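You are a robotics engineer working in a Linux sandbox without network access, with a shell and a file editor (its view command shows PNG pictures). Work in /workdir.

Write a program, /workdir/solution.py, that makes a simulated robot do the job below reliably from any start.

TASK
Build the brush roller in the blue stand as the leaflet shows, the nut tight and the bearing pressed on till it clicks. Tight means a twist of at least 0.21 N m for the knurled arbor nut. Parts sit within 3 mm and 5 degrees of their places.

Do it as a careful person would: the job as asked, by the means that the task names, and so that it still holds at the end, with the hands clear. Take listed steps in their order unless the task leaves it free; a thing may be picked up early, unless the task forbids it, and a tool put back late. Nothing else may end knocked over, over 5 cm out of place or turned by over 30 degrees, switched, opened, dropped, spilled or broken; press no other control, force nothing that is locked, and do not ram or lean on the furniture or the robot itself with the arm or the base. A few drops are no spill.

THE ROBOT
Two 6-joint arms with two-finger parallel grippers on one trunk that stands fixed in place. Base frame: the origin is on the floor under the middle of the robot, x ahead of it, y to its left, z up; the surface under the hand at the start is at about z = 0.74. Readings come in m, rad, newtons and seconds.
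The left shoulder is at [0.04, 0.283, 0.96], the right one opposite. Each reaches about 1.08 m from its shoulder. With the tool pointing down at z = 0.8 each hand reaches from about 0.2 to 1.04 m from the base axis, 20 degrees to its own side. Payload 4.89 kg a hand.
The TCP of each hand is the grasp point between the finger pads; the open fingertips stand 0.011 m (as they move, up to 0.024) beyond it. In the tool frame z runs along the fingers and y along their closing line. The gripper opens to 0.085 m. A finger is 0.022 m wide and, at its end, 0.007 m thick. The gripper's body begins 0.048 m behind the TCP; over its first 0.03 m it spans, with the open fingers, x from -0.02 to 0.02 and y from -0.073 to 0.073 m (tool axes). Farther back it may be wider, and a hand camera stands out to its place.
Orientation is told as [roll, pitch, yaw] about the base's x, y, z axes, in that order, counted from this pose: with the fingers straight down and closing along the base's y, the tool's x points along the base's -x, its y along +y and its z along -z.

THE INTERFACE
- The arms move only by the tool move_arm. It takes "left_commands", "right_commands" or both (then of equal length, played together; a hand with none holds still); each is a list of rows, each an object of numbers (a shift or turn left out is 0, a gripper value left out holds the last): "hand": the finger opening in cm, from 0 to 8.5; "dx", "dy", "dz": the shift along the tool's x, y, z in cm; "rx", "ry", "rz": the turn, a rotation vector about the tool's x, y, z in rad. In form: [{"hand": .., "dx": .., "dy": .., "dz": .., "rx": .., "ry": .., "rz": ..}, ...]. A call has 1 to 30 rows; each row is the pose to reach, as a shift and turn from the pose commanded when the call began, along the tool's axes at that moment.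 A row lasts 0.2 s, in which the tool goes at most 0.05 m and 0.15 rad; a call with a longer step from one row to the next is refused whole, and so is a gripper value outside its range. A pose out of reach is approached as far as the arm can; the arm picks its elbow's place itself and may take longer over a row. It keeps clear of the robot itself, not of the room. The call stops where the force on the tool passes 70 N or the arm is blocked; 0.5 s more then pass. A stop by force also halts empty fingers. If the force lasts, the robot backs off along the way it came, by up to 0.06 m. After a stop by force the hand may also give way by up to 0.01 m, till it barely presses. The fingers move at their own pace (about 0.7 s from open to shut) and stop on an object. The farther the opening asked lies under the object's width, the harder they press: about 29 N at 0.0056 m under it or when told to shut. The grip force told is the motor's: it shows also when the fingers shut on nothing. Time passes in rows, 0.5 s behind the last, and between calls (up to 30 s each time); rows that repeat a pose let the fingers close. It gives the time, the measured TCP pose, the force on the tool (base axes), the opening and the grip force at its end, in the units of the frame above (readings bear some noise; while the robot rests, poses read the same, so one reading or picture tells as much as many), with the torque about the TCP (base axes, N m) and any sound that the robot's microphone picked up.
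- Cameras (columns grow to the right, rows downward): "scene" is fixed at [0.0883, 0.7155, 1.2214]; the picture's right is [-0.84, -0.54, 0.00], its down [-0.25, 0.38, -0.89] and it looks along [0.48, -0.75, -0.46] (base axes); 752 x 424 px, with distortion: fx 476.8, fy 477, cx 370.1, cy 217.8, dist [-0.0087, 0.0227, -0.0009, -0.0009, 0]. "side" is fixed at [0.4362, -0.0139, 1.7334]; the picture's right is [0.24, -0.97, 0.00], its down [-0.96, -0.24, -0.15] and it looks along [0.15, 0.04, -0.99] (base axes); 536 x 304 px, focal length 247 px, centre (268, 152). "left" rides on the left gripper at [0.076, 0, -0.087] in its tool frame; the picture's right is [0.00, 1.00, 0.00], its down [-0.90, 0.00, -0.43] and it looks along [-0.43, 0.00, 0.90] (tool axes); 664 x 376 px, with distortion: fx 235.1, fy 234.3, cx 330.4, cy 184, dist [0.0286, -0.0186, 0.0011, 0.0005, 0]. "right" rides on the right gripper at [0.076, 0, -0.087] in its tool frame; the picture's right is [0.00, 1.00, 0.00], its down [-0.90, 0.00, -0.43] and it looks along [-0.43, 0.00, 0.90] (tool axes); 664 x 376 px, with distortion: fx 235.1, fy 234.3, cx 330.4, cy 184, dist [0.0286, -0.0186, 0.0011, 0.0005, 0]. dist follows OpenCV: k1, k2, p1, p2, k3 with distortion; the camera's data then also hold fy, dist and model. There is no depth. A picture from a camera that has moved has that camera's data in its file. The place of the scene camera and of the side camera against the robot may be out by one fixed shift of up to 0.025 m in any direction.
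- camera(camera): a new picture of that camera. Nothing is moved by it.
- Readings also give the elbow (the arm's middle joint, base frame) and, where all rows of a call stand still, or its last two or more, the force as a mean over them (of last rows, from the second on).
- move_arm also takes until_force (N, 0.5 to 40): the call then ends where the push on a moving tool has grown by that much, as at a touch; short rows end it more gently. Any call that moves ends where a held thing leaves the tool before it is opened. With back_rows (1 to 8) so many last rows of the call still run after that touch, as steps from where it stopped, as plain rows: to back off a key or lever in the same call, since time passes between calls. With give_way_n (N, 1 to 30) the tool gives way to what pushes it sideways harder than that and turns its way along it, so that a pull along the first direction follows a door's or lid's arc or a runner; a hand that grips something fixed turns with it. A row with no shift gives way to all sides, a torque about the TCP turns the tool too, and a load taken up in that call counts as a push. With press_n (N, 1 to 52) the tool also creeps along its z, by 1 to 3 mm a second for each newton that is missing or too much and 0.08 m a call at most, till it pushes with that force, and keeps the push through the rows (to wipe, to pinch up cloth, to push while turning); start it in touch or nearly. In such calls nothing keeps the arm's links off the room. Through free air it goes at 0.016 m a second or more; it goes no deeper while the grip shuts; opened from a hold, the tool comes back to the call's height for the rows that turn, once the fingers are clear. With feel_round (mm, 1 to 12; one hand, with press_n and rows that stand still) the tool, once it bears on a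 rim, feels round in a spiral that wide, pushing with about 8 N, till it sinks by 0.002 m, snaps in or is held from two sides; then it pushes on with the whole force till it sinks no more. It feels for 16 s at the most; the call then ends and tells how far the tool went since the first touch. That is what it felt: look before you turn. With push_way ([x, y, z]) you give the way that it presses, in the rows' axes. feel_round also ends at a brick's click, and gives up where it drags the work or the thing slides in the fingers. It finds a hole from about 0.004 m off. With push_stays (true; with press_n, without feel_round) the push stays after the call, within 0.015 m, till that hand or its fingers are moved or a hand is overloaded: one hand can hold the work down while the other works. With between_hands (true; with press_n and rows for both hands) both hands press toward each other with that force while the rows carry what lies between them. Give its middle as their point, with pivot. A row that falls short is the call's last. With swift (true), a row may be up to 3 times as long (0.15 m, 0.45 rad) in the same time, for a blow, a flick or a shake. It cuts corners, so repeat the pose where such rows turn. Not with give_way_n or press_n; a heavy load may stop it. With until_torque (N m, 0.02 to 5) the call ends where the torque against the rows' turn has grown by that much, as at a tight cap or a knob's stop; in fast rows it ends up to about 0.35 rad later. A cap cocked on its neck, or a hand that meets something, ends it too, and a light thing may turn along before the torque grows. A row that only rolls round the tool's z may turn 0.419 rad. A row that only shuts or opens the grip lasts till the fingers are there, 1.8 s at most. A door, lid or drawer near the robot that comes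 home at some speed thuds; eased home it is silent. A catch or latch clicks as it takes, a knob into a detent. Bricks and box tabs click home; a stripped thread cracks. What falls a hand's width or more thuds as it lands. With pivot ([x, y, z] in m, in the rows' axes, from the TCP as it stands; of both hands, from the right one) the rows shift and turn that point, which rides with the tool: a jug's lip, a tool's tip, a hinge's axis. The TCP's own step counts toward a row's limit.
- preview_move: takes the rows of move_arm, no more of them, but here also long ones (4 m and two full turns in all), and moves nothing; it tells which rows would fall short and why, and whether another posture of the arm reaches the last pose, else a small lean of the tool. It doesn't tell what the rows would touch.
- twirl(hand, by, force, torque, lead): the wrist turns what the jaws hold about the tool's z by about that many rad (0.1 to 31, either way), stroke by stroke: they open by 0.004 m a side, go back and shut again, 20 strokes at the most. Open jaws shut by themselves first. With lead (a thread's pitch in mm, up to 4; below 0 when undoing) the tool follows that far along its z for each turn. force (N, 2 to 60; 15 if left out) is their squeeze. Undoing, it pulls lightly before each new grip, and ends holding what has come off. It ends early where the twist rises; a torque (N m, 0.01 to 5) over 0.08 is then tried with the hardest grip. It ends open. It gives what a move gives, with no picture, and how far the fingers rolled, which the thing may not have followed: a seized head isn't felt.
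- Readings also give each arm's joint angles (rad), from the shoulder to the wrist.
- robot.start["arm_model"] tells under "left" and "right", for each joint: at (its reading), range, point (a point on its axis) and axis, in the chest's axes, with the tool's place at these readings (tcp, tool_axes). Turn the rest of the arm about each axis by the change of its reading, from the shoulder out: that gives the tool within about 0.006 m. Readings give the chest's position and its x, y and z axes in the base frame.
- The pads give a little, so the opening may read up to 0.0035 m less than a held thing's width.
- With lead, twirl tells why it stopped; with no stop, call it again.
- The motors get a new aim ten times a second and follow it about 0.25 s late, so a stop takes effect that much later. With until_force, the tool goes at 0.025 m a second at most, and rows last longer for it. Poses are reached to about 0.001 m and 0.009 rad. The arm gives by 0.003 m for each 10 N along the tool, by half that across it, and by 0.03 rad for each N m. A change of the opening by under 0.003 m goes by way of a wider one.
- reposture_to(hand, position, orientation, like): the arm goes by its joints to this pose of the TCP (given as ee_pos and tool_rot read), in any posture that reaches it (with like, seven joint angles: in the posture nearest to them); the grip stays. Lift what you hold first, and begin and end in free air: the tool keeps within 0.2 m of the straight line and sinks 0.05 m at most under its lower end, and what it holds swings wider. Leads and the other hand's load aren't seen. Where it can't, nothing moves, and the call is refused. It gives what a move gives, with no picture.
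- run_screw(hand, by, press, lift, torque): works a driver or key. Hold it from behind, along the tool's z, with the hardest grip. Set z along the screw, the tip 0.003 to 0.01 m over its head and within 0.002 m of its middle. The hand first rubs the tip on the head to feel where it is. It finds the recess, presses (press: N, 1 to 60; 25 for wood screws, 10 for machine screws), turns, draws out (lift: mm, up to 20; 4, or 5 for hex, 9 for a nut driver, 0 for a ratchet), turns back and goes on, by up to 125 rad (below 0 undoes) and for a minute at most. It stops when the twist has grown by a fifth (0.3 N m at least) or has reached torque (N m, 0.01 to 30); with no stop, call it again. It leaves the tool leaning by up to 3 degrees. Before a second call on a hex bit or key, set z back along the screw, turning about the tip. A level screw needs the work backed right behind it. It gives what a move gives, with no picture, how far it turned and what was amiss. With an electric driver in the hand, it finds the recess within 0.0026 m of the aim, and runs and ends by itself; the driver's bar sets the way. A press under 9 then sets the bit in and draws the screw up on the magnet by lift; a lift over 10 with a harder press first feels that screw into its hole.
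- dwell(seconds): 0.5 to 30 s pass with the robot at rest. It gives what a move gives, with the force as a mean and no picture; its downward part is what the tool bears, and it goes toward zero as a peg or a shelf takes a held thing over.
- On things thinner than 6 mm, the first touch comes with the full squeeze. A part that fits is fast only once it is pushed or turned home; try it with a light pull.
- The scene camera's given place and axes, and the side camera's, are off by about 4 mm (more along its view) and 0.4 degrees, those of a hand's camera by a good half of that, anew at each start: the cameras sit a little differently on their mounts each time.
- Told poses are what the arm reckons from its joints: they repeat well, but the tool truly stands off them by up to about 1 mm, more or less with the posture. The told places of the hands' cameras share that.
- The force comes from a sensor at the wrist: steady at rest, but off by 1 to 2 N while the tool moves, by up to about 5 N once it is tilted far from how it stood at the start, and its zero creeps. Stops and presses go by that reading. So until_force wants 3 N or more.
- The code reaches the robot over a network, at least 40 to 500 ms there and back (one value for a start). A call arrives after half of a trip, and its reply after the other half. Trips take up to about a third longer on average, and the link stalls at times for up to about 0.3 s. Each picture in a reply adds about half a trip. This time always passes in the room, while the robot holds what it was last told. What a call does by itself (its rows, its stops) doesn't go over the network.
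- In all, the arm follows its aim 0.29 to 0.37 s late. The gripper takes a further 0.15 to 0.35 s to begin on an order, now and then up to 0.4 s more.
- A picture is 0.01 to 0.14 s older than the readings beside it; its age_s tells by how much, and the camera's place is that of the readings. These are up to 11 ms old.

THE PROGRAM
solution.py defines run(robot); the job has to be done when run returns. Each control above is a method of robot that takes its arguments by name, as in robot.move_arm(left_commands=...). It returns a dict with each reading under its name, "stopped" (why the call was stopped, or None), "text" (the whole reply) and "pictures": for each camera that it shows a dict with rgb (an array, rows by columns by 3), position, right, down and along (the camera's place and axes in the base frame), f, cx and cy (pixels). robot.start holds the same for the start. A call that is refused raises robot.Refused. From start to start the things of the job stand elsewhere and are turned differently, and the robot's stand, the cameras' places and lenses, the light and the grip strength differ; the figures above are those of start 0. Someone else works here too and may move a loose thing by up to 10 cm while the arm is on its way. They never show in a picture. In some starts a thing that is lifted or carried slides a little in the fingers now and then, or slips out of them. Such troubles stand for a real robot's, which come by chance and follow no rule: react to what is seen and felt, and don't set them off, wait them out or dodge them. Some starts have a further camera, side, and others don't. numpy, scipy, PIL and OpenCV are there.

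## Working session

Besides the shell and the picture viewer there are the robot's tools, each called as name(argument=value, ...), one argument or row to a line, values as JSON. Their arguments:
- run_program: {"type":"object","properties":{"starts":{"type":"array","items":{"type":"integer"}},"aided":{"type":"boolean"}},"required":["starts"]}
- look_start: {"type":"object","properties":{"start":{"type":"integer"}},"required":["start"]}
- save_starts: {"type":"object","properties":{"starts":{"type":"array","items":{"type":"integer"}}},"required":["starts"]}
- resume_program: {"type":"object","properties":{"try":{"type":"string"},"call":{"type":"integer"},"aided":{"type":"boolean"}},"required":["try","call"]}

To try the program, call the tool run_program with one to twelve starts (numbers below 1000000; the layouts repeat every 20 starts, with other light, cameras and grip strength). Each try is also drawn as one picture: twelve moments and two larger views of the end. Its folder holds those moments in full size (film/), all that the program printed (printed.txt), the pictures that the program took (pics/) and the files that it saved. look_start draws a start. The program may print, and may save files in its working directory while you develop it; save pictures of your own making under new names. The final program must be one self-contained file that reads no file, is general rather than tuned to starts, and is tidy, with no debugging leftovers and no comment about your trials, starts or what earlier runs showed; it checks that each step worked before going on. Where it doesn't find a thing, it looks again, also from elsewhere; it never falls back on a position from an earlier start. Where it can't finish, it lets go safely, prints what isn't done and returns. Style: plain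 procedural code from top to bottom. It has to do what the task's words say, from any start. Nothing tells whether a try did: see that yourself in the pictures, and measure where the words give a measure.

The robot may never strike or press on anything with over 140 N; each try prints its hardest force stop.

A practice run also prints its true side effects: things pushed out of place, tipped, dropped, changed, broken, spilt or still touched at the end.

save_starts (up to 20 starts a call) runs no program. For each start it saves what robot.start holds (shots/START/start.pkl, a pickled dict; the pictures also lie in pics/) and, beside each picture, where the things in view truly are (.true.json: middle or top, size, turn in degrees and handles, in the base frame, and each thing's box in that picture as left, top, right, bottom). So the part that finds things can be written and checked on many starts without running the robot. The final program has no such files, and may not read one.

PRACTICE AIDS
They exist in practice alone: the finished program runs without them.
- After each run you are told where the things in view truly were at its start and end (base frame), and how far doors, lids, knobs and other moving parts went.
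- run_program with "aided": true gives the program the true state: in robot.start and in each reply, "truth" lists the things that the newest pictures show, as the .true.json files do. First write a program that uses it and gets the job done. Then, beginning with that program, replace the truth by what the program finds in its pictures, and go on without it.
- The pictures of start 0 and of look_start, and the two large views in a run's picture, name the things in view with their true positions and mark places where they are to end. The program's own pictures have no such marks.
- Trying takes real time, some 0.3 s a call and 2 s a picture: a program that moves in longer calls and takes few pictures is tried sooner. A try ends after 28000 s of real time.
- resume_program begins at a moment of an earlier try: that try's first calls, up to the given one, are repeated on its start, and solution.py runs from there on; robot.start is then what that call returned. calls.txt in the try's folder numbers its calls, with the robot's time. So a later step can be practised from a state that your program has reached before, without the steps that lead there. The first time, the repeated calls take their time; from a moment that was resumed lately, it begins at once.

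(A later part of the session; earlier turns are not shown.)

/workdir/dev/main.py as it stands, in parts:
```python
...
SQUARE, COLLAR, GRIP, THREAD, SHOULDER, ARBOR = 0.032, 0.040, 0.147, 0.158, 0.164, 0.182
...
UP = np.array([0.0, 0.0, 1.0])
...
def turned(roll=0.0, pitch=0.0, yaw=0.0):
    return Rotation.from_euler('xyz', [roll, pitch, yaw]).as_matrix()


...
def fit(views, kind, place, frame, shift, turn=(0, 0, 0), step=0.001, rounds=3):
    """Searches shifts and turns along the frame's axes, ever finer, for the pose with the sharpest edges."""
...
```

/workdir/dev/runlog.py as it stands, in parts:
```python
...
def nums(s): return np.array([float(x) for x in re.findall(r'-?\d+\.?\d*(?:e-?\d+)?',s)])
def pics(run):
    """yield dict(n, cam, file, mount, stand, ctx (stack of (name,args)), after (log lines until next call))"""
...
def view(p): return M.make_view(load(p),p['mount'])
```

```bash
cd /workdir && for r in 022_start63 028_start118 028_start119 027_start79; do echo "== $r"; sed -n '/grip_arbor (/,/seat_arbor -> /p' runs/$r/log.txt | grep -v "PIC\|confirm" | cut -c1-130 | sed -n '10,62p'; done
```

```text
== 022_start63
  76.4      #47 move_ l [667.9 210.6 896.9] [-0.2  0.1 -0.2] F [-0.1 -0.3  0.1] Tz 0.02 w 45.1 0.1  
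  78.2      #48 move_ l [667.9 210.5 896.9] [-0.2  0.1 -0.2] F [ 0.2 -0.5  0.3] Tz 0.02 w 15.7 44.0  
  80.4      #49 move_ l [667.9 210.9 967.4] [-0.2  0.1 -0.2] F [ 0.7  0.9 -1.6] Tz -0.01 w 15.7 43.6  
  80.4    grip_arbor -> True
  80.4    seat_arbor (left)
  81.8      #50 move_ l [667.6 210.6 961.9] [ 0.1 -0.3 -0.2] F [ 0.1  0.4 -2.1] Tz 0.02 w 15.7 43.8  
  85.8      #51 move_ l [660.3  49.5 961.3] [ 0.1 -0.3 -0.2] F [-0.3 -0.4 -2.3] Tz 0.01 w 15.7 43.8  
  85.8           TRUTH arbor [0.663, 0.05, 0.904] yaw -78.0 tilt 0 [0.813, 0.995]
  85.8      fit ((.) stand) -> ([599.   50.1 740. ] R[ 0.   0.  -0.3] 4.193)
  85.8      fit ((.) arbor) -> ([662.4  50.5 813.6] R[ 0.3 -0.4 -0. ] 4.346)
  85.8      fit ((.) arbor) -> ([660.   50.5 813. ] R[0.3 0.7 0. ] 4.458)
  85.8      sink_arbor (left ([ -1.4   0.9 147.7] R[-179.8    0.1  179.8]) [599.   50.1 740. ])
  88.0        #53 move_ l [598.1  49.9 942.1] [-0.2  0.1 -0.2] F [ 0.9 -0.2 -1.5] Tz 0.02 w 15.7 44.0  
  89.8        #54 move_ l [598.   50.2 937. ] [-0.1  0.1 -0.2] F [ 0.7 -0.1 -2.3] Tz 0.01 w 15.7 43.8 {'until_force': 4} stopped i
  91.3        #55 move_ l [598.1  49.6 936.7] [ 0.1  0.1 -0.2] F [-0.2  2.1  3.5] Tz -0.01 w 15.7 44.3 {'press_n': 6} 
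  92.9        #56 move_ l [597.8  49.8 936.3] [-0.1  0.  -3.6] F [1.4 2.8 3.9] Tz 0.0 w 15.7 44.2 {'press_n': 6} 
  94.5        #57 move_ l [598.1  49.7 935.6] [-0.1  0.1 -7.7] F [1.3 2.6 3.5] Tz 0.0 w 15.7 43.3 {'press_n': 6} 
  96.1        #58 move_ l [597.6  50.5 932.8] [ -0.6   0.1 -11.3] F [ 0.5  0.9 -0.4] Tz -0.01 w 15.7 44.8 {'press_n': 6} 
  97.7        #59 move_ l [597.7  50.  931. ] [ -0.2   0.1 -14.7] F [0.8 1.8 4.3] Tz 0.16 w 15.7 44.1 {'press_n': 6} 
 101.5        #60 move_ l [597.7  50.1 928.1] [ -0.2   0.  -14.8] F [0.7 1.9 4.7] Tz 0.14 w 15.7 43.7 {'press_n': 8} 
 101.5      sink_arbor -> False
 103.3      #61 move_ l [597.7  49.8 960. ] [-0.3  0.3 -0.3] F [ 0.3 -0.1 -2.4] Tz 0.0 w 15.7 43.6  
 105.7      #62 move_ l [660.2  50.  960.4] [-0.3  0.3 -0.3] F [-0.2  0.5 -2.5] Tz 0.0 w 15.7 43.6  
 105.7           TRUTH arbor [0.662, 0.05, 0.903] yaw -78.0 tilt 0 [0.812, 0.994]
 105.7      fit ((.) stand) -> ([599.3  50.3 740. ] R[ 0.   0.  -0.3] 4.101)
 105.7      fit ((.) arbor) -> ([662.5  49.6 810.9] R[-0.1  0.2 -0.1] 4.323)
 105.7      fit ((.) arbor) -> ([660.4  49.6 810.7] R[-0.1  0.9 -0.1] 4.411)
 105.7      sink_arbor (left ([ -3.1   0.3 149.4] R[-179.8    0.1  179.8]) [599.3  50.3 740. ])
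 107.8        #64 move_ l [596.6  50.3 943.4] [-0.3  0.3 -0.3] F [-0.1  1.  -2.7] Tz 0.0 w 15.7 43.6  
 109.7        #65 move_ l [597.1  50.1 936.8] [-0.3  0.1 -0.3] F [ 1.1 -0.6 -1.8] Tz 0.02 w 15.7 43.4 {'until_force': 4} stopped i
 111.3        #66 move_ l [596.5  50.8 936.6] [-0.5 -0.1 -0.3] F [ 1.5 -0.9  3.5] Tz -0.01 w 15.7 43.6 {'press_n': 6} 
 112.9        #67 move_ l [596.4  50.8 936.3] [-0.3  0.1 -3.6] F [ 0.8 -1.6  3.9] Tz -0.02 w 15.7 43.7 {'press_n': 6} 
 114.5        #68 move_ l [596.5  51.  935.8] [-0.2  0.1 -7.9] F [ 0.4 -1.7  4.8] Tz -0.02 w 15.7 43.6 {'press_n': 6} 
 116.1        #69 move_ l [596.1  50.8 931.2] [  0.    0.4 -11.1] F [ 0.6 -0.9 -1.3] Tz 0.0 w 15.7 43.3 {'press_n': 6} 
 119.8        #70 move_ l [596.2  50.9 906.9] [  0.    0.4 -11.2] F [ 1.2 -1.4  5.3] Tz -0.03 w 15.7 43.6 {'press_n': 8} 
 119.8      sink_arbor -> True
 121.8      #71 move_ l [596.3  50.8 906.9] [  0.    0.5 -11.2] F [0.5 0.  1.1] Tz 0.02 w 49.9 0.0  
 123.2      #72 move_ l [596.3  50.9 982. ] [  0.    0.4 -11.2] F [ 0.1 -0.2  0.1] Tz 0.0 w 49.9 0.0  
 124.2      #73 move_ l [596.3  50.7 981.9] [0.1 0.5 0.2] F [0.6 0.  0.7] Tz 0.02 w 49.9 0.0  
 125.4      #74 move_ l [599.1  50.6 983.3] [-0.1 -0.2  0.2] F [ 0.7 -0.3  0.4] Tz 0.01 w 49.9 0.1  
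 125.4           TRUTH arbor [0.6, 0.05, 0.849] yaw -89.0 tilt 0 [0.758, 0.94]
 125.4      fit ((.) arbor) -> ([599.6  50.2 758. ] R[0. 0. 0.] 3.614)
 125.4      fit ((.) arbor) -> ([598.5  50.3 790. ] R[0. 0. 0.] 2.11)
 125.4    seat_arbor -> True
== 028_start118
  77.6      #47 move_ l [668.  259.6 897.2] [-0.2  0.   0.2] F [0.6 0.2 0.1] Tz 0.0 w 45.2 0.1  
  79.2      #48 move_ l [668.4 260.3 897. ] [-0.2  0.   0.2] F [0.3 0.3 0.3] Tz 0.0 w 15.6 30.7  
  81.5      #49 move_ l [668.  260.7 966.9] [-0.2  0.   0.2] F [ 0.6  0.  -2.5] Tz -0.01 w 15.6 30.7  
  81.5    grip_arbor -> True
  81.5    seat_arbor (left)
  82.9      #50 move_ l [668.  260.5 962.1] [-0.2  0.  -0.3] F [ 0.4 -0.2 -1.7] Tz 0.0 w 15.6 30.9  
  86.9      #51 move_ l [659.3  99.8 961.8] [-0.3  0.  -0.3] F [ 0.4  0.4 -1.9] Tz 0.01 w 15.6 30.8  
  86.9      fit ((.) stand) -> ([599.1  99.7 740. ] R[0.  0.  0.2] 4.15)
  86.9      fit ((.) arbor) -> ([661.9 100.1 813.1] R[-0.1 -0.  -0.5] 4.512)
  86.9      fit ((.) arbor) -> ([659.2 100.1 812.8] R[-0.1  1.  -0.5] 4.585)
  86.9      sink_arbor (left ([ -2.6   1.1 148.7] R[-179.8   -0.  -179.8]) [599.1  99.7 740. ])
  89.1        #53 move_ l [596.5  99.3 943.8] [0.  0.3 0.3] F [ 0.6  0.1 -2. ] Tz 0.0 w 15.6 31.0  
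  90.9        #54 move_ l [596.7  99.2 938.9] [0.  0.3 0.3] F [ 0.7  0.4 -2.2] Tz -0.01 w 15.6 31.5 {'until_force': 4} stopped in 
  92.5        #55 move_ l [596.9  99.4 938.8] [-0.3 -0.2  0.3] F [0.7 0.  4.1] Tz 0.0 w 15.6 30.5 {'press_n': 6} 
  94.1        #56 move_ l [596.3  99.2 938.6] [-0.3 -0.4 -3.4] F [1.4 0.  3. ] Tz 0.0 w 15.6 30.8 {'press_n': 6} 
  95.7        #57 move_ l [596.   99.4 938.6] [-0.3  0.2 -7.3] F [ 1.4 -0.6  2.9] Tz 0.02 w 15.6 30.8 {'press_n': 6} 
  97.4        #58 move_ l [596.2  99.5 938.9] [ -0.4   0.2 -11. ] F [ 0.  -0.4  3. ] Tz 0.0 w 15.6 30.8 {'press_n': 6} 
  99.0        #59 move_ l [596.9 100.1 938.7] [ -0.3   0.  -14.8] F [-0.3 -1.3  3.3] Tz 0.01 w 15.6 30.4 {'press_n': 6} 
 100.6        #60 move_ l [596.3 100.5 938.8] [ -0.2  -0.2 -18.5] F [ 0.2 -0.4  3.8] Tz 0.01 w 15.6 30.9 {'press_n': 6} 
 102.2        #61 move_ l [596.8 100.1 938.8] [ -0.2   0.2 -22.1] F [ 0.8 -0.3  5. ] Tz 0.0 w 15.6 30.7 {'press_n': 6} 
 103.8        #62 move_ l [595.7 100.6 938.8] [ -0.3  -0.4 -25.9] F [ 1.2 -0.4  3.8] Tz 0.0 w 15.6 30.9 {'press_n': 6} 
 105.4        #63 move_ l [596.8 100.3 938.7] [ -0.3   0.  -29.5] F [-0.2 -1.   3. ] Tz -0.01 w 15.6 30.6 {'press_n': 6} 
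 107.0        #64 move_ l [596.5 101.1 938.8] [ -0.2  -0.2 -33. ] F [-0.4 -1.6  3.2] Tz 0.0 w 15.6 30.8 {'press_n': 6} 
 108.6        #65 move_ l [597.  100.7 938.8] [ -0.1   0.4 -37.2] F [ 0.2 -1.5  3.3] Tz 0.01 w 15.6 30.9 {'press_n': 6} 
 110.2        #66 move_ l [597.4 101.5 938.7] [ -0.5   0.  -40.7] F [ 0.1 -1.1  3.2] Tz 0.0 w 15.6 30.7 {'press_n': 6} 
 111.8        #67 move_ l [596.3 101.6 938.6] [ -0.1  -0.2 -44.6] F [ 0.4 -1.3  3.4] Tz 0.0 w 15.6 30.6 {'press_n': 6} 
 113.4        #68 move_ l [597.4 100.8 938.6] [ -0.2   0.3 -47.9] F [0.3 0.1 3.3] Tz -0.02 w 15.6 31.5 {'press_n': 6} 
 115.1        #69 move_ l [597.  101.6 938.7] [ -0.3   0.2 -52.1] F [ 0.5 -0.9  5.4] Tz 0.0 w 15.6 30.8 {'press_n': 6} 
 116.7        #70 move_ l [597.  101.7 938.7] [ -0.2   0.  -55.5] F [-0.2 -0.2  3.8] Tz 0.0 w 15.6 30.4 {'press_n': 6} 
 118.3        #71 move_ l [597.2 101.8 938.7] [ -0.3  -0.1 -59.5] F [-0.3 -0.9  3.6] Tz 0.01 w 15.6 30.2 {'press_n': 6} 
 119.9        #72 move_ l [597.5 101.5 938.7] [ -0.1   0.  -63.1] F [-0.5 -0.8  3.6] Tz 0.01 w 15.6 31.1 {'press_n': 6} 
 121.5        #73 move_ l [597.9 102.  938.7] [ -0.3  -0.2 -66.7] F [-0.2 -0.3  3.5] Tz 0.01 w 15.6 30.7 {'press_n': 6} 
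 123.1        #74 move_ l [597.8 101.8 938.7] [ -0.3   0.3 -70.6] F [0.3 0.  3.7] Tz -0.01 w 15.6 31.0 {'press_n': 6} 
 124.7        #75 move_ l [598.  102.8 938.5] [ -0.3  -0.1 -74.2] F [-0.7 -0.5  3.7] Tz 0.01 w 15.6 31.1 {'press_n': 6} 
 126.3        #76 move_ l [597.9 101.8 938.8] [ -0.1   0.1 -77.8] F [ 0.  -0.5  3.2] Tz 0.01 w 15.6 30.2 {'press_n': 6} 
 128.0        #77 move_ l [598.3 102.2 938.7] [ -0.2   0.  -81.6] F [ 0.  -0.8  3.6] Tz 0.03 w 15.6 30.7 {'press_n': 6} 
 129.6        #78 move_ l [598.4 102.7 938.8] [ -0.3   0.  -85.8] F [ 0.  -0.3  3.7] Tz 0.0 w 15.6 30.8 {'press_n': 6} 
 131.2        #79 move_ l [598.7 102.5 938.8] [ -0.4   0.  -88.9] F [0.5 0.2 3.7] Tz -0.02 w 15.6 30.4 {'press_n': 6} 
 132.8        #80 move_ l [598.1 102.3 938.9] [  0.    0.1 -93.1] F [-1.1 -0.2  4.1] Tz 0.0 w 15.6 30.6 {'press_n': 6} 
 134.4        #81 move_ l [599.2 102.5 938.6] [ -0.3  -0.1 -96.3] F [-0.4 -0.6  3.6] Tz 0.0 w 15.6 30.9 {'press_n': 6} 
 136.0        #82 move_ l [600.2 102.2 935.2] [   0.1    0.4 -100.4] F [ 1.2 -0.2 -1.5] Tz -0.02 w 15.6 30.6 {'press_n': 6} 
 136.0      sink_arbor -> False
 139.8      #83 move_ l [600.2 102.3 962.7] [-0.3  0.2 -0.5] F [ 0.2  0.  -2.1] Tz -0.02 w 16.0 31.1  
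 142.0      #84 move_ l [660.1 100.5 963. ] [-0.3  0.3  0.1] F [ 0.1  0.1 -1.6] Tz -0.01 w 16.0 30.6  
 142.0      fit ((.) stand) -> ([599.   99.6 740. ] R[0.  0.  0.2] 4.043)
 142.0      fit ((.) arbor) -> ([660.6 100.3 813.3] R[-0.1  0.3 -0.1] 4.619)
 142.0      fit ((.) arbor) -> ([660.2 100.3 813.3] R[-0.1  0.4 -0.1] 4.624)
 142.0      sink_arbor (left ([ -1.3   0.5 149.7] R[-179.8   -0.  -179.8]) [599.   99.6 740. ])
 144.2        #86 move_ l [597.7  99.3 944.6] [-0.2  0.3  0.1] F [ 0.3  0.  -1.6] Tz 0.01 w 16.0 30.8  
 146.3        #87 move_ l [597.2  99.8 936.5] [-0.3  0.2  0.1] F [ 0.1 -0.2 -1.4] Tz 0.01 w 16.0 31.1 {'until_force': 4} stopped i
 147.9        #88 move_ l [598.2  99.6 936.6] [-0.1  0.2  0.1] F [-0.3  0.3  2.8] Tz 0.04 w 16.0 31.1 {'press_n': 6} 
 149.5        #89 move_ l [597.2 100.  936.9] [-0.4 -0.3 -3.1] F [ 0.4 -0.2  4. ] Tz 0.06 w 16.0 30.9 {'press_n': 6} 
 151.2        #90 move_ l [598.1  99.3 937.4] [ 0.   0.1 -7.5] F [-0.2  0.3  3.6] Tz 0.04 w 16.0 31.3 {'press_n': 6} 
== 028_start119
  73.2      #47 move_ l [668.9 310.5 896.6] [-0.2  0.   0. ] F [-0.2  0.4  0.2] Tz 0.01 w 45.2 0.2  
  74.9      #48 move_ l [668.9 310.5 896.5] [-0.2  0.   0. ] F [-0.3  0.9  0.1] Tz 0.01 w 15.6 33.6  
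  77.0      #49 move_ l [668.7 310.6 967.1] [-0.2  0.   0. ] F [-0.1  0.1 -2.1] Tz -0.01 w 14.0 33.1  
  77.0    grip_arbor -> True
  77.0    seat_arbor (left)
  78.3      #50 move_ l [668.6 310.7 961.6] [-0.2  0.   0. ] F [-0.3  0.3 -1.9] Tz 0.0 w 14.0 34.0  
  82.2      #51 move_ l [660.5 150.1 961.2] [0. 0. 0.] F [ 0.1  0.5 -1.8] Tz 0.01 w 11.6 34.3  
  82.2    seat_arbor -> False
 119.3    grip_arbor (left [665.6 190.4 742.2])
 133.1        #73 move_ l [665.6 190.5 985.5] [0.2 0.  0.1] F [-0.4  0.9  1. ] Tz 0.01 w 85.2 0.1  
 133.1        fit ((.) arbor) -> ([665.2 190.8 742.2] R[0. 0. 0.] 3.371)
 134.8      #75 move_ l [665.6 190.4 985.5] [ 0.1 -0.1  0.1] F [0.3 0.2 0.8] Tz 0.01 w 45.2 0.2  
 135.9      #76 move_ l [665.4 190.3 959.3] [ 0.1 -0.1  0.1] F [0.3 0.4 0.5] Tz 0.02 w 45.2 0.0  
 139.8      #77 move_ l [665.  190.5 889.1] [ 0.1 -0.1  0.1] F [ 0.2 -0.1  1.1] Tz 0.01 w 45.2 0.1 {'until_force': 6} 
 139.8      fit ((.) arbor) -> ([665.7 190.4 741.1] R[0. 0. 0.] 4.197)
 141.1      #79 move_ l [665.8 190.2 888. ] [ 0.1 -0.1  0.1] F [-0.1  0.   0.6] Tz 0.02 w 45.2 0.1  
 142.8      #80 move_ l [665.7 190.2 888. ] [0.2 0.  0.1] F [-0.2  0.3  0.3] Tz 0.02 w 15.6 34.3  
 145.0      #81 move_ l [665.7 190.6 958. ] [0.1 0.  0.1] F [ 0.2  0.1 -2.2] Tz -0.01 w 15.6 33.8  
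 145.0    grip_arbor -> True
 145.0    seat_arbor (left)
 146.3      #82 move_ l [665.8 190.5 961.5] [0.1 0.  0.1] F [-0.2  0.1 -2.7] Tz 0.0 w 15.6 33.5  
 148.2      #83 move_ l [660.3 150.4 962.5] [-0.3 -0.1  0.1] F [-0.5  0.5 -2.4] Tz 0.01 w 15.6 33.7  
 148.2      fit ((.) stand) -> ([599.5 150.3 740. ] R[0.  0.  0.2] 4.241)
 148.2      fit ((.) arbor) -> ([661.7 149.4 814.3] R[-0.5 -0.1 -0.1] 3.849)
 148.2      fit ((.) arbor) -> ([659.  149.4 814.4] R[-0.5  0.7 -0.1] 3.962)
 148.2      sink_arbor (left ([ -1.1  -0.2 148.2] R[ 179.8    0.  -179.9]) [599.5 150.3 740. ])
 150.2        #85 move_ l [598.4 149.9 943.2] [0.1 0.3 0.1] F [ 0.4  0.3 -1.5] Tz 0.02 w 15.6 33.7  
 151.9        #86 move_ l [598.4 149.8 938.1] [0.1 0.3 0.1] F [ 0.3  0.2 -2.1] Tz 0.01 w 15.6 33.7 {'until_force': 4} stopped in r
 153.4        #87 move_ l [598.6 150.3 938. ] [-0.1 -0.2  0.1] F [-0.1 -0.5  4. ] Tz 0.02 w 15.6 33.8 {'press_n': 6} 
 154.9        #88 move_ l [598.  149.9 935.9] [ 0.4 -0.4 -3.7] F [ 0.5 -0.1  0.1] Tz 0.0 w 15.6 33.8 {'press_n': 6} 
 156.4        #89 move_ l [598.7 150.1 935.2] [ 0.3  0.5 -7.4] F [-0.2  0.   5.3] Tz -0.02 w 15.6 33.7 {'press_n': 6} 
 158.0        #90 move_ l [598.2 150.2 929.7] [  0.4   0.  -10.9] F [ 0.1  0.2 -1.6] Tz 0.01 w 15.6 33.4 {'press_n': 6} 
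 161.7        #91 move_ l [599.3 150.4 906.4] [  0.3  -0.1 -10.9] F [0.1 0.2 7. ] Tz 0.01 w 15.6 34.1 {'press_n': 8} 
 161.7      sink_arbor -> True
 163.6      #92 move_ l [599.3 150.3 906.4] [  0.3   0.  -10.9] F [-0.2  0.4  0.5] Tz 0.02 w 50.0 0.0  
 164.9      #93 move_ l [598.2 150.2 981.4] [  0.3  -0.1 -10.9] F [ 0.1  0.1 -0.2] Tz 0.0 w 50.0 0.0  
 165.8      #94 move_ l [598.3 150.1 981.4] [ 0.3  0.  -0.1] F [ 0.6 -0.3  0.1] Tz 0.0 w 50.0 0.1  
 166.9      #95 move_ l [599.3 150.3 983.5] [ 0.3  0.  -0.2] F [0.5 0.2 0. ] Tz -0.02 w 50.0 0.1  
 166.9      fit ((.) arbor) -> ([599.9 150.7 758. ] R[0. 0. 0.] 3.459)
 166.9      fit ((.) arbor) -> ([602.1 150.8 790. ] R[0. 0. 0.] 2.726)
 166.9    seat_arbor -> True
== 027_start79
  78.9      #47 move_ l [667.2 310.  896.2] [-0.1 -0.1 -0.1] F [0.8 0.6 0.1] Tz 0.0 w 45.2 0.1  
  81.0      #48 move_ l [667.3 310.  896.3] [-0.1 -0.1 -0.1] F [ 0.5  0.6 -0.1] Tz 0.0 w 15.6 33.2  
  83.2      #49 move_ l [667.7 310.4 966.3] [-0.1 -0.1 -0.1] F [ 1.4  0.9 -2.4] Tz -0.01 w 15.6 32.9  
  83.2    grip_arbor -> True
  83.2    seat_arbor (left)
  84.7      #50 move_ l [667.7 310.4 961.2] [-0.1  0.  -0.1] F [ 0.6 -0.1 -1.4] Tz 0.02 w 15.6 33.0  
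  88.9      #51 move_ l [659.5 149.6 961.6] [-0.1 -0.1 -0.1] F [ 0.7  0.5 -0.2] Tz 0.01 w 0.0 26.4  stopped in row 16 (left hand):
  88.9    seat_arbor -> False
 124.7    grip_arbor (left [661.3 174.2 741.6])
 138.3        #72 move_ l [661.2 173.9 985. ] [ 0.1  0.1 -0.1] F [1.1 0.8 0.2] Tz 0.02 w 85.3 0.1  
 138.3        fit ((.) arbor) -> ([661.  174.6 741.6] R[0. 0. 0.] 3.475)
 140.3      #74 move_ l [661.1 173.7 985. ] [0.1 0.  0.4] F [0.4 0.6 0.3] Tz 0.01 w 45.2 0.0  
 141.6      #75 move_ l [660.7 174.7 958.5] [0.1 0.  0.4] F [ 1.5 -0.4  0.5] Tz 0.02 w 45.2 0.1  
 145.4      #76 move_ l [661.  174.9 888.9] [0.1 0.  0.4] F [0.8 0.5 0.2] Tz 0.01 w 45.2 0.0 {'until_force': 6} 
 145.4      fit ((.) arbor) -> ([661.6 174.7 740.9] R[0. 0. 0.] 4.565)
 147.0      #78 move_ l [661.9 175.2 888.2] [0.1 0.  0.4] F [0.2 0.3 0.8] Tz 0.02 w 45.2 0.1  
 148.7      #79 move_ l [661.9 175.2 888.2] [0.1 0.  0.4] F [ 0.1 -0.3  0.9] Tz 0.01 w 15.6 32.4  
 150.9      #80 move_ l [661.9 175.4 957.7] [0.1 0.  0.4] F [ 0.5 -0.2 -2.8] Tz -0.01 w 15.6 33.2  
 150.9    grip_arbor -> True
 150.9    seat_arbor (left)
 152.3      #81 move_ l [661.9 175.2 962. ] [ 0.1  0.  -0.1] F [ 0.5  0.7 -3.2] Tz 0.0 w 15.6 32.4  
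 154.2      #82 move_ l [659.3 150.1 962.4] [ 0.1  0.  -0.1] F [ 0.2  0.  -1.9] Tz 0.01 w 15.6 33.1  
 154.2           TRUTH arbor [0.66, 0.15, 0.906] yaw -79.0 tilt 0 [0.815, 0.997]
 154.2      fit ((.) stand) -> ([598.7 149.9 740. ] R[0.  0.  0.2] 4.064)
 154.2      fit ((.) arbor) -> ([660.6 150.3 814.2] R[ 0.   0.  -0.5] 3.759)
 154.2      fit ((.) arbor) -> ([654.  150.4 813.9] R[ 0.   2.3 -0.5] 3.938)
 154.2      sink_arbor (left ([ -1.3  -0.1 148.2] R[ 179.9    0.  -179.6]) [598.7 149.9 740. ])
 156.5        #84 move_ l [597.7 149.3 943.4] [ 0.  -0.1  0.4] F [ 1.4  0.3 -1.7] Tz 0.01 w 15.6 32.6  
 158.5        #85 move_ l [597.8 149.4 936.3] [ 0.1 -0.1  0.4] F [ 0.1  0.9 -1.7] Tz 0.01 w 15.6 32.3 {'until_force': 4} stopped i
 160.1        #86 move_ l [597.  149.5 935.8] [0.2 0.1 0.4] F [1.3 1.  3.2] Tz -0.01 w 15.6 32.5 {'press_n': 6} 
 161.8        #87 move_ l [596.8 150.3 935.5] [ 0.   0.  -3.4] F [0.4 1.4 2.3] Tz -0.01 w 15.6 33.0 {'press_n': 6} 
 163.4        #88 move_ l [597.  149.4 935.1] [ 0.3  0.  -7. ] F [0.1 0.7 3.1] Tz -0.01 w 15.6 32.8 {'press_n': 6} 
 165.0        #89 move_ l [597.7 150.  929.9] [  0.    0.  -10.8] F [ 1.6  0.6 -0.8] Tz 0.02 w 15.6 33.0 {'press_n': 6} 
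 168.9        #90 move_ l [598.4 150.  906. ] [  0.1  -0.1 -10.8] F [0.8 1.2 4.9] Tz 0.02 w 15.6 32.8 {'press_n': 8} 
 168.9      sink_arbor -> True
 171.1      #91 move_ l [598.4 150.1 906. ] [  0.   -0.1 -10.8] F [0.3 0.7 0.9] Tz 0.02 w 50.0 0.2  
 172.6      #92 move_ l [597.5 149.7 982. ] [  0.   -0.1 -10.8] F [1.  0.2 0.6] Tz -0.02 w 50.0 0.0  
 173.6      #93 move_ l [597.8 149.7 982. ] [ 0.  -0.1  0. ] F [0.4 0.7 0.6] Tz 0.01 w 50.0 0.0  
 174.9      #94 move_ l [599.2 150.3 983.3] [-0.2  0.4  0. ] F [ 0.3 -0.7 -0.2] Tz 0.0 w 50.0 0.0  
 174.9           TRUTH arbor [0.6, 0.15, 0.849] yaw -90.0 tilt 0 [0.758, 0.94]
 174.9      fit ((.) arbor) -> ([599.1 150.3 758. ] R[0. 0. 0.] 3.53)
 174.9      fit ((.) arbor) -> ([597.9 150.4 790. ] R[0. 0. 0.] 2.904)
 174.9    seat_arbor -> True
```

```bash
cd /workdir && cat > dev/t_slide.py <<'EOF'
import sys,glob,pickle; sys.path.insert(0,'/workdir/dev')
from main import *
from runlog import *
from multiprocessing import Pool
cv2.setNumThreads(1)
np.set_printoptions(precision=1,suppress=True,linewidth=200)
def cases(run):
    out=[]
    L=open(f'/workdir/runs/{run}/log.txt').read().split('\n')
    for p in pics(run):
        if p['ctx'] and p['ctx'][-1].startswith('seat_arbor') and any('stand' in a and 'fit' in a for a in p['after']):
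            i=next(i for i,l in enumerate(L) if '#%d PIC'%p['n'] in l)
            m=re.search(r'move_ \w \[(.*?)\] \[(.*?)\].* w ([\d.]+)',L[i-1])
            T=[re.search(r'TRUTH arbor \[(.*?)\] yaw (.*?) tilt (\d+)',a) for a in p['after']]; T=[t for t in T if t]
            p.update(tcp=nums(m[1])/1000,rot=np.radians(nums(m[2])),w=float(m[3]),truth=(nums(T[0][1]),int(T[0][3])) if T else None)
            out.append(p)
    return out
runs=[r.split('/')[-2] for r in sorted(glob.glob('/workdir/runs/0[23][0-9]_*/log.txt')) if int(r.split('/')[-2][:3])>=22]
C=[c for r in runs for c in cases(r)]
pickle.dump(C,open('/tmp/slide.pkl','wb'))
def f(p):
    v=view(p); fr=turned(*p['rot']); foot=p['tcp']-GRIP*fr[:,2]
    a,_,s=fit([v],'arbor',foot,fr,(0.004,0.001,0.008))
    b,_,t=fit([v],'arbor',foot-0.016*fr[:,2],fr,(0.004,0.001,0.022))
    tr='' if not p['truth'] else 'truth mid %s tilt %d'%((p['truth'][0]-(foot+0.091*UP))*1000,p['truth'][1])
    return '%s #%d w %.1f narrow %s %.2f wide %s %.2f %s'%(p['run'],p['n'],p['w'],(a-foot)*1000,s,(b-foot)*1000,t,tr)
for l in Pool(2).imap(f,C): print(l)
EOF
time python3 dev/t_slide.py > /tmp/slide.txt; wc -l /tmp/slide.txt; python3 - <<'EOF'
import re,numpy as np
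R=[]
for l in open('/tmp/slide.txt'):
    m=re.search(r'w ([\d.]+) narrow \[(.*?)\] ([\d.]+) wide \[(.*?)\] ([\d.]+)',l); a=np.array(m[2].split(),float); b=np.array(m[4].split(),float)
    R.append((float(m[1]),float(m[3]),float(m[5]),b[2]))
    if abs(a[2]-b[2])>1 or float(m[3])<3.6 or abs(b[2])>3.5 or float(m[1])<15.3: print(l.strip())
R=np.array(R); print(np.percentile(R,[0,3,10,50,90,100],axis=0))
EOF
```

```text
98 /tmp/slide.txt
027_start64 #52 w 15.6 narrow [ 2.3 -0.2 -0.9] 3.57 wide [ 2.3 -0.2 -0.9] 3.57 truth mid [ 1.3  0.6 -2. ] tilt 0
027_start87 #66 w 15.6 narrow [ 0.7  0.1 -0.3] 3.51 wide [ 0.7  0.1 -0.3] 3.51 truth mid [ 2.6  0.1 -1.8] tilt 1
028_start112 #52 w 15.6 narrow [ 2.9 -0.4 -2.1] 3.98 wide [  4.3  -0.1 -26.1] 3.73
032_start64 #52 w 15.6 narrow [ 1.8 -0.  -0.8] 3.48 wide [ 1.8 -0.  -0.8] 3.48 truth mid [ 1.6  0.4 -2.4] tilt 1
032_start71 #52 w 15.7 narrow [ 4.1  0.  -5.7] 4.72 wide [ 4.1  0.  -5.7] 4.72 truth mid [ 4.6 -0.5 -5.7] tilt 0
032_start73 #52 w 13.9 narrow [-1.8 -0.1 -7.2] 2.82 wide [  0.6  -0.3 -17.9] 3.25 truth mid [  1.    4.9 -36.5] tilt 4
032_start73 #78 w 13.9 narrow [-2.2  0.1 -7.7] 2.81 wide [  0.4  -0.1 -16.2] 3.08 truth mid [ 19.4   0.1 -30.9] tilt 17
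032_start73 #330 w 15.2 narrow [-3.4  0.3 -8.2] 3.25 wide [ -0.7   0.6 -17.6] 3.88 truth mid [ -0.8   0.8 -18.8] tilt 1
032_start79 #52 w 15.6 narrow [-4.9  0.1  5.8] 3.53 wide [-4.9  0.1  5.8] 3.53 truth mid [ 1.6  0.5 -1.4] tilt 1
[[ 13.9      2.81     3.08   -26.1   ]
 [ 15.473    3.4593   3.5073 -16.326 ]
 [ 15.5      3.727    3.73    -2.56  ]
 [ 15.6      4.285    4.285   -1.    ]
 [ 15.7      4.683    4.683   -0.2   ]
 [ 16.       5.01     5.01     5.8   ]]
real	0m7.384s
user	0m12.639s
sys	0m0.914s
```

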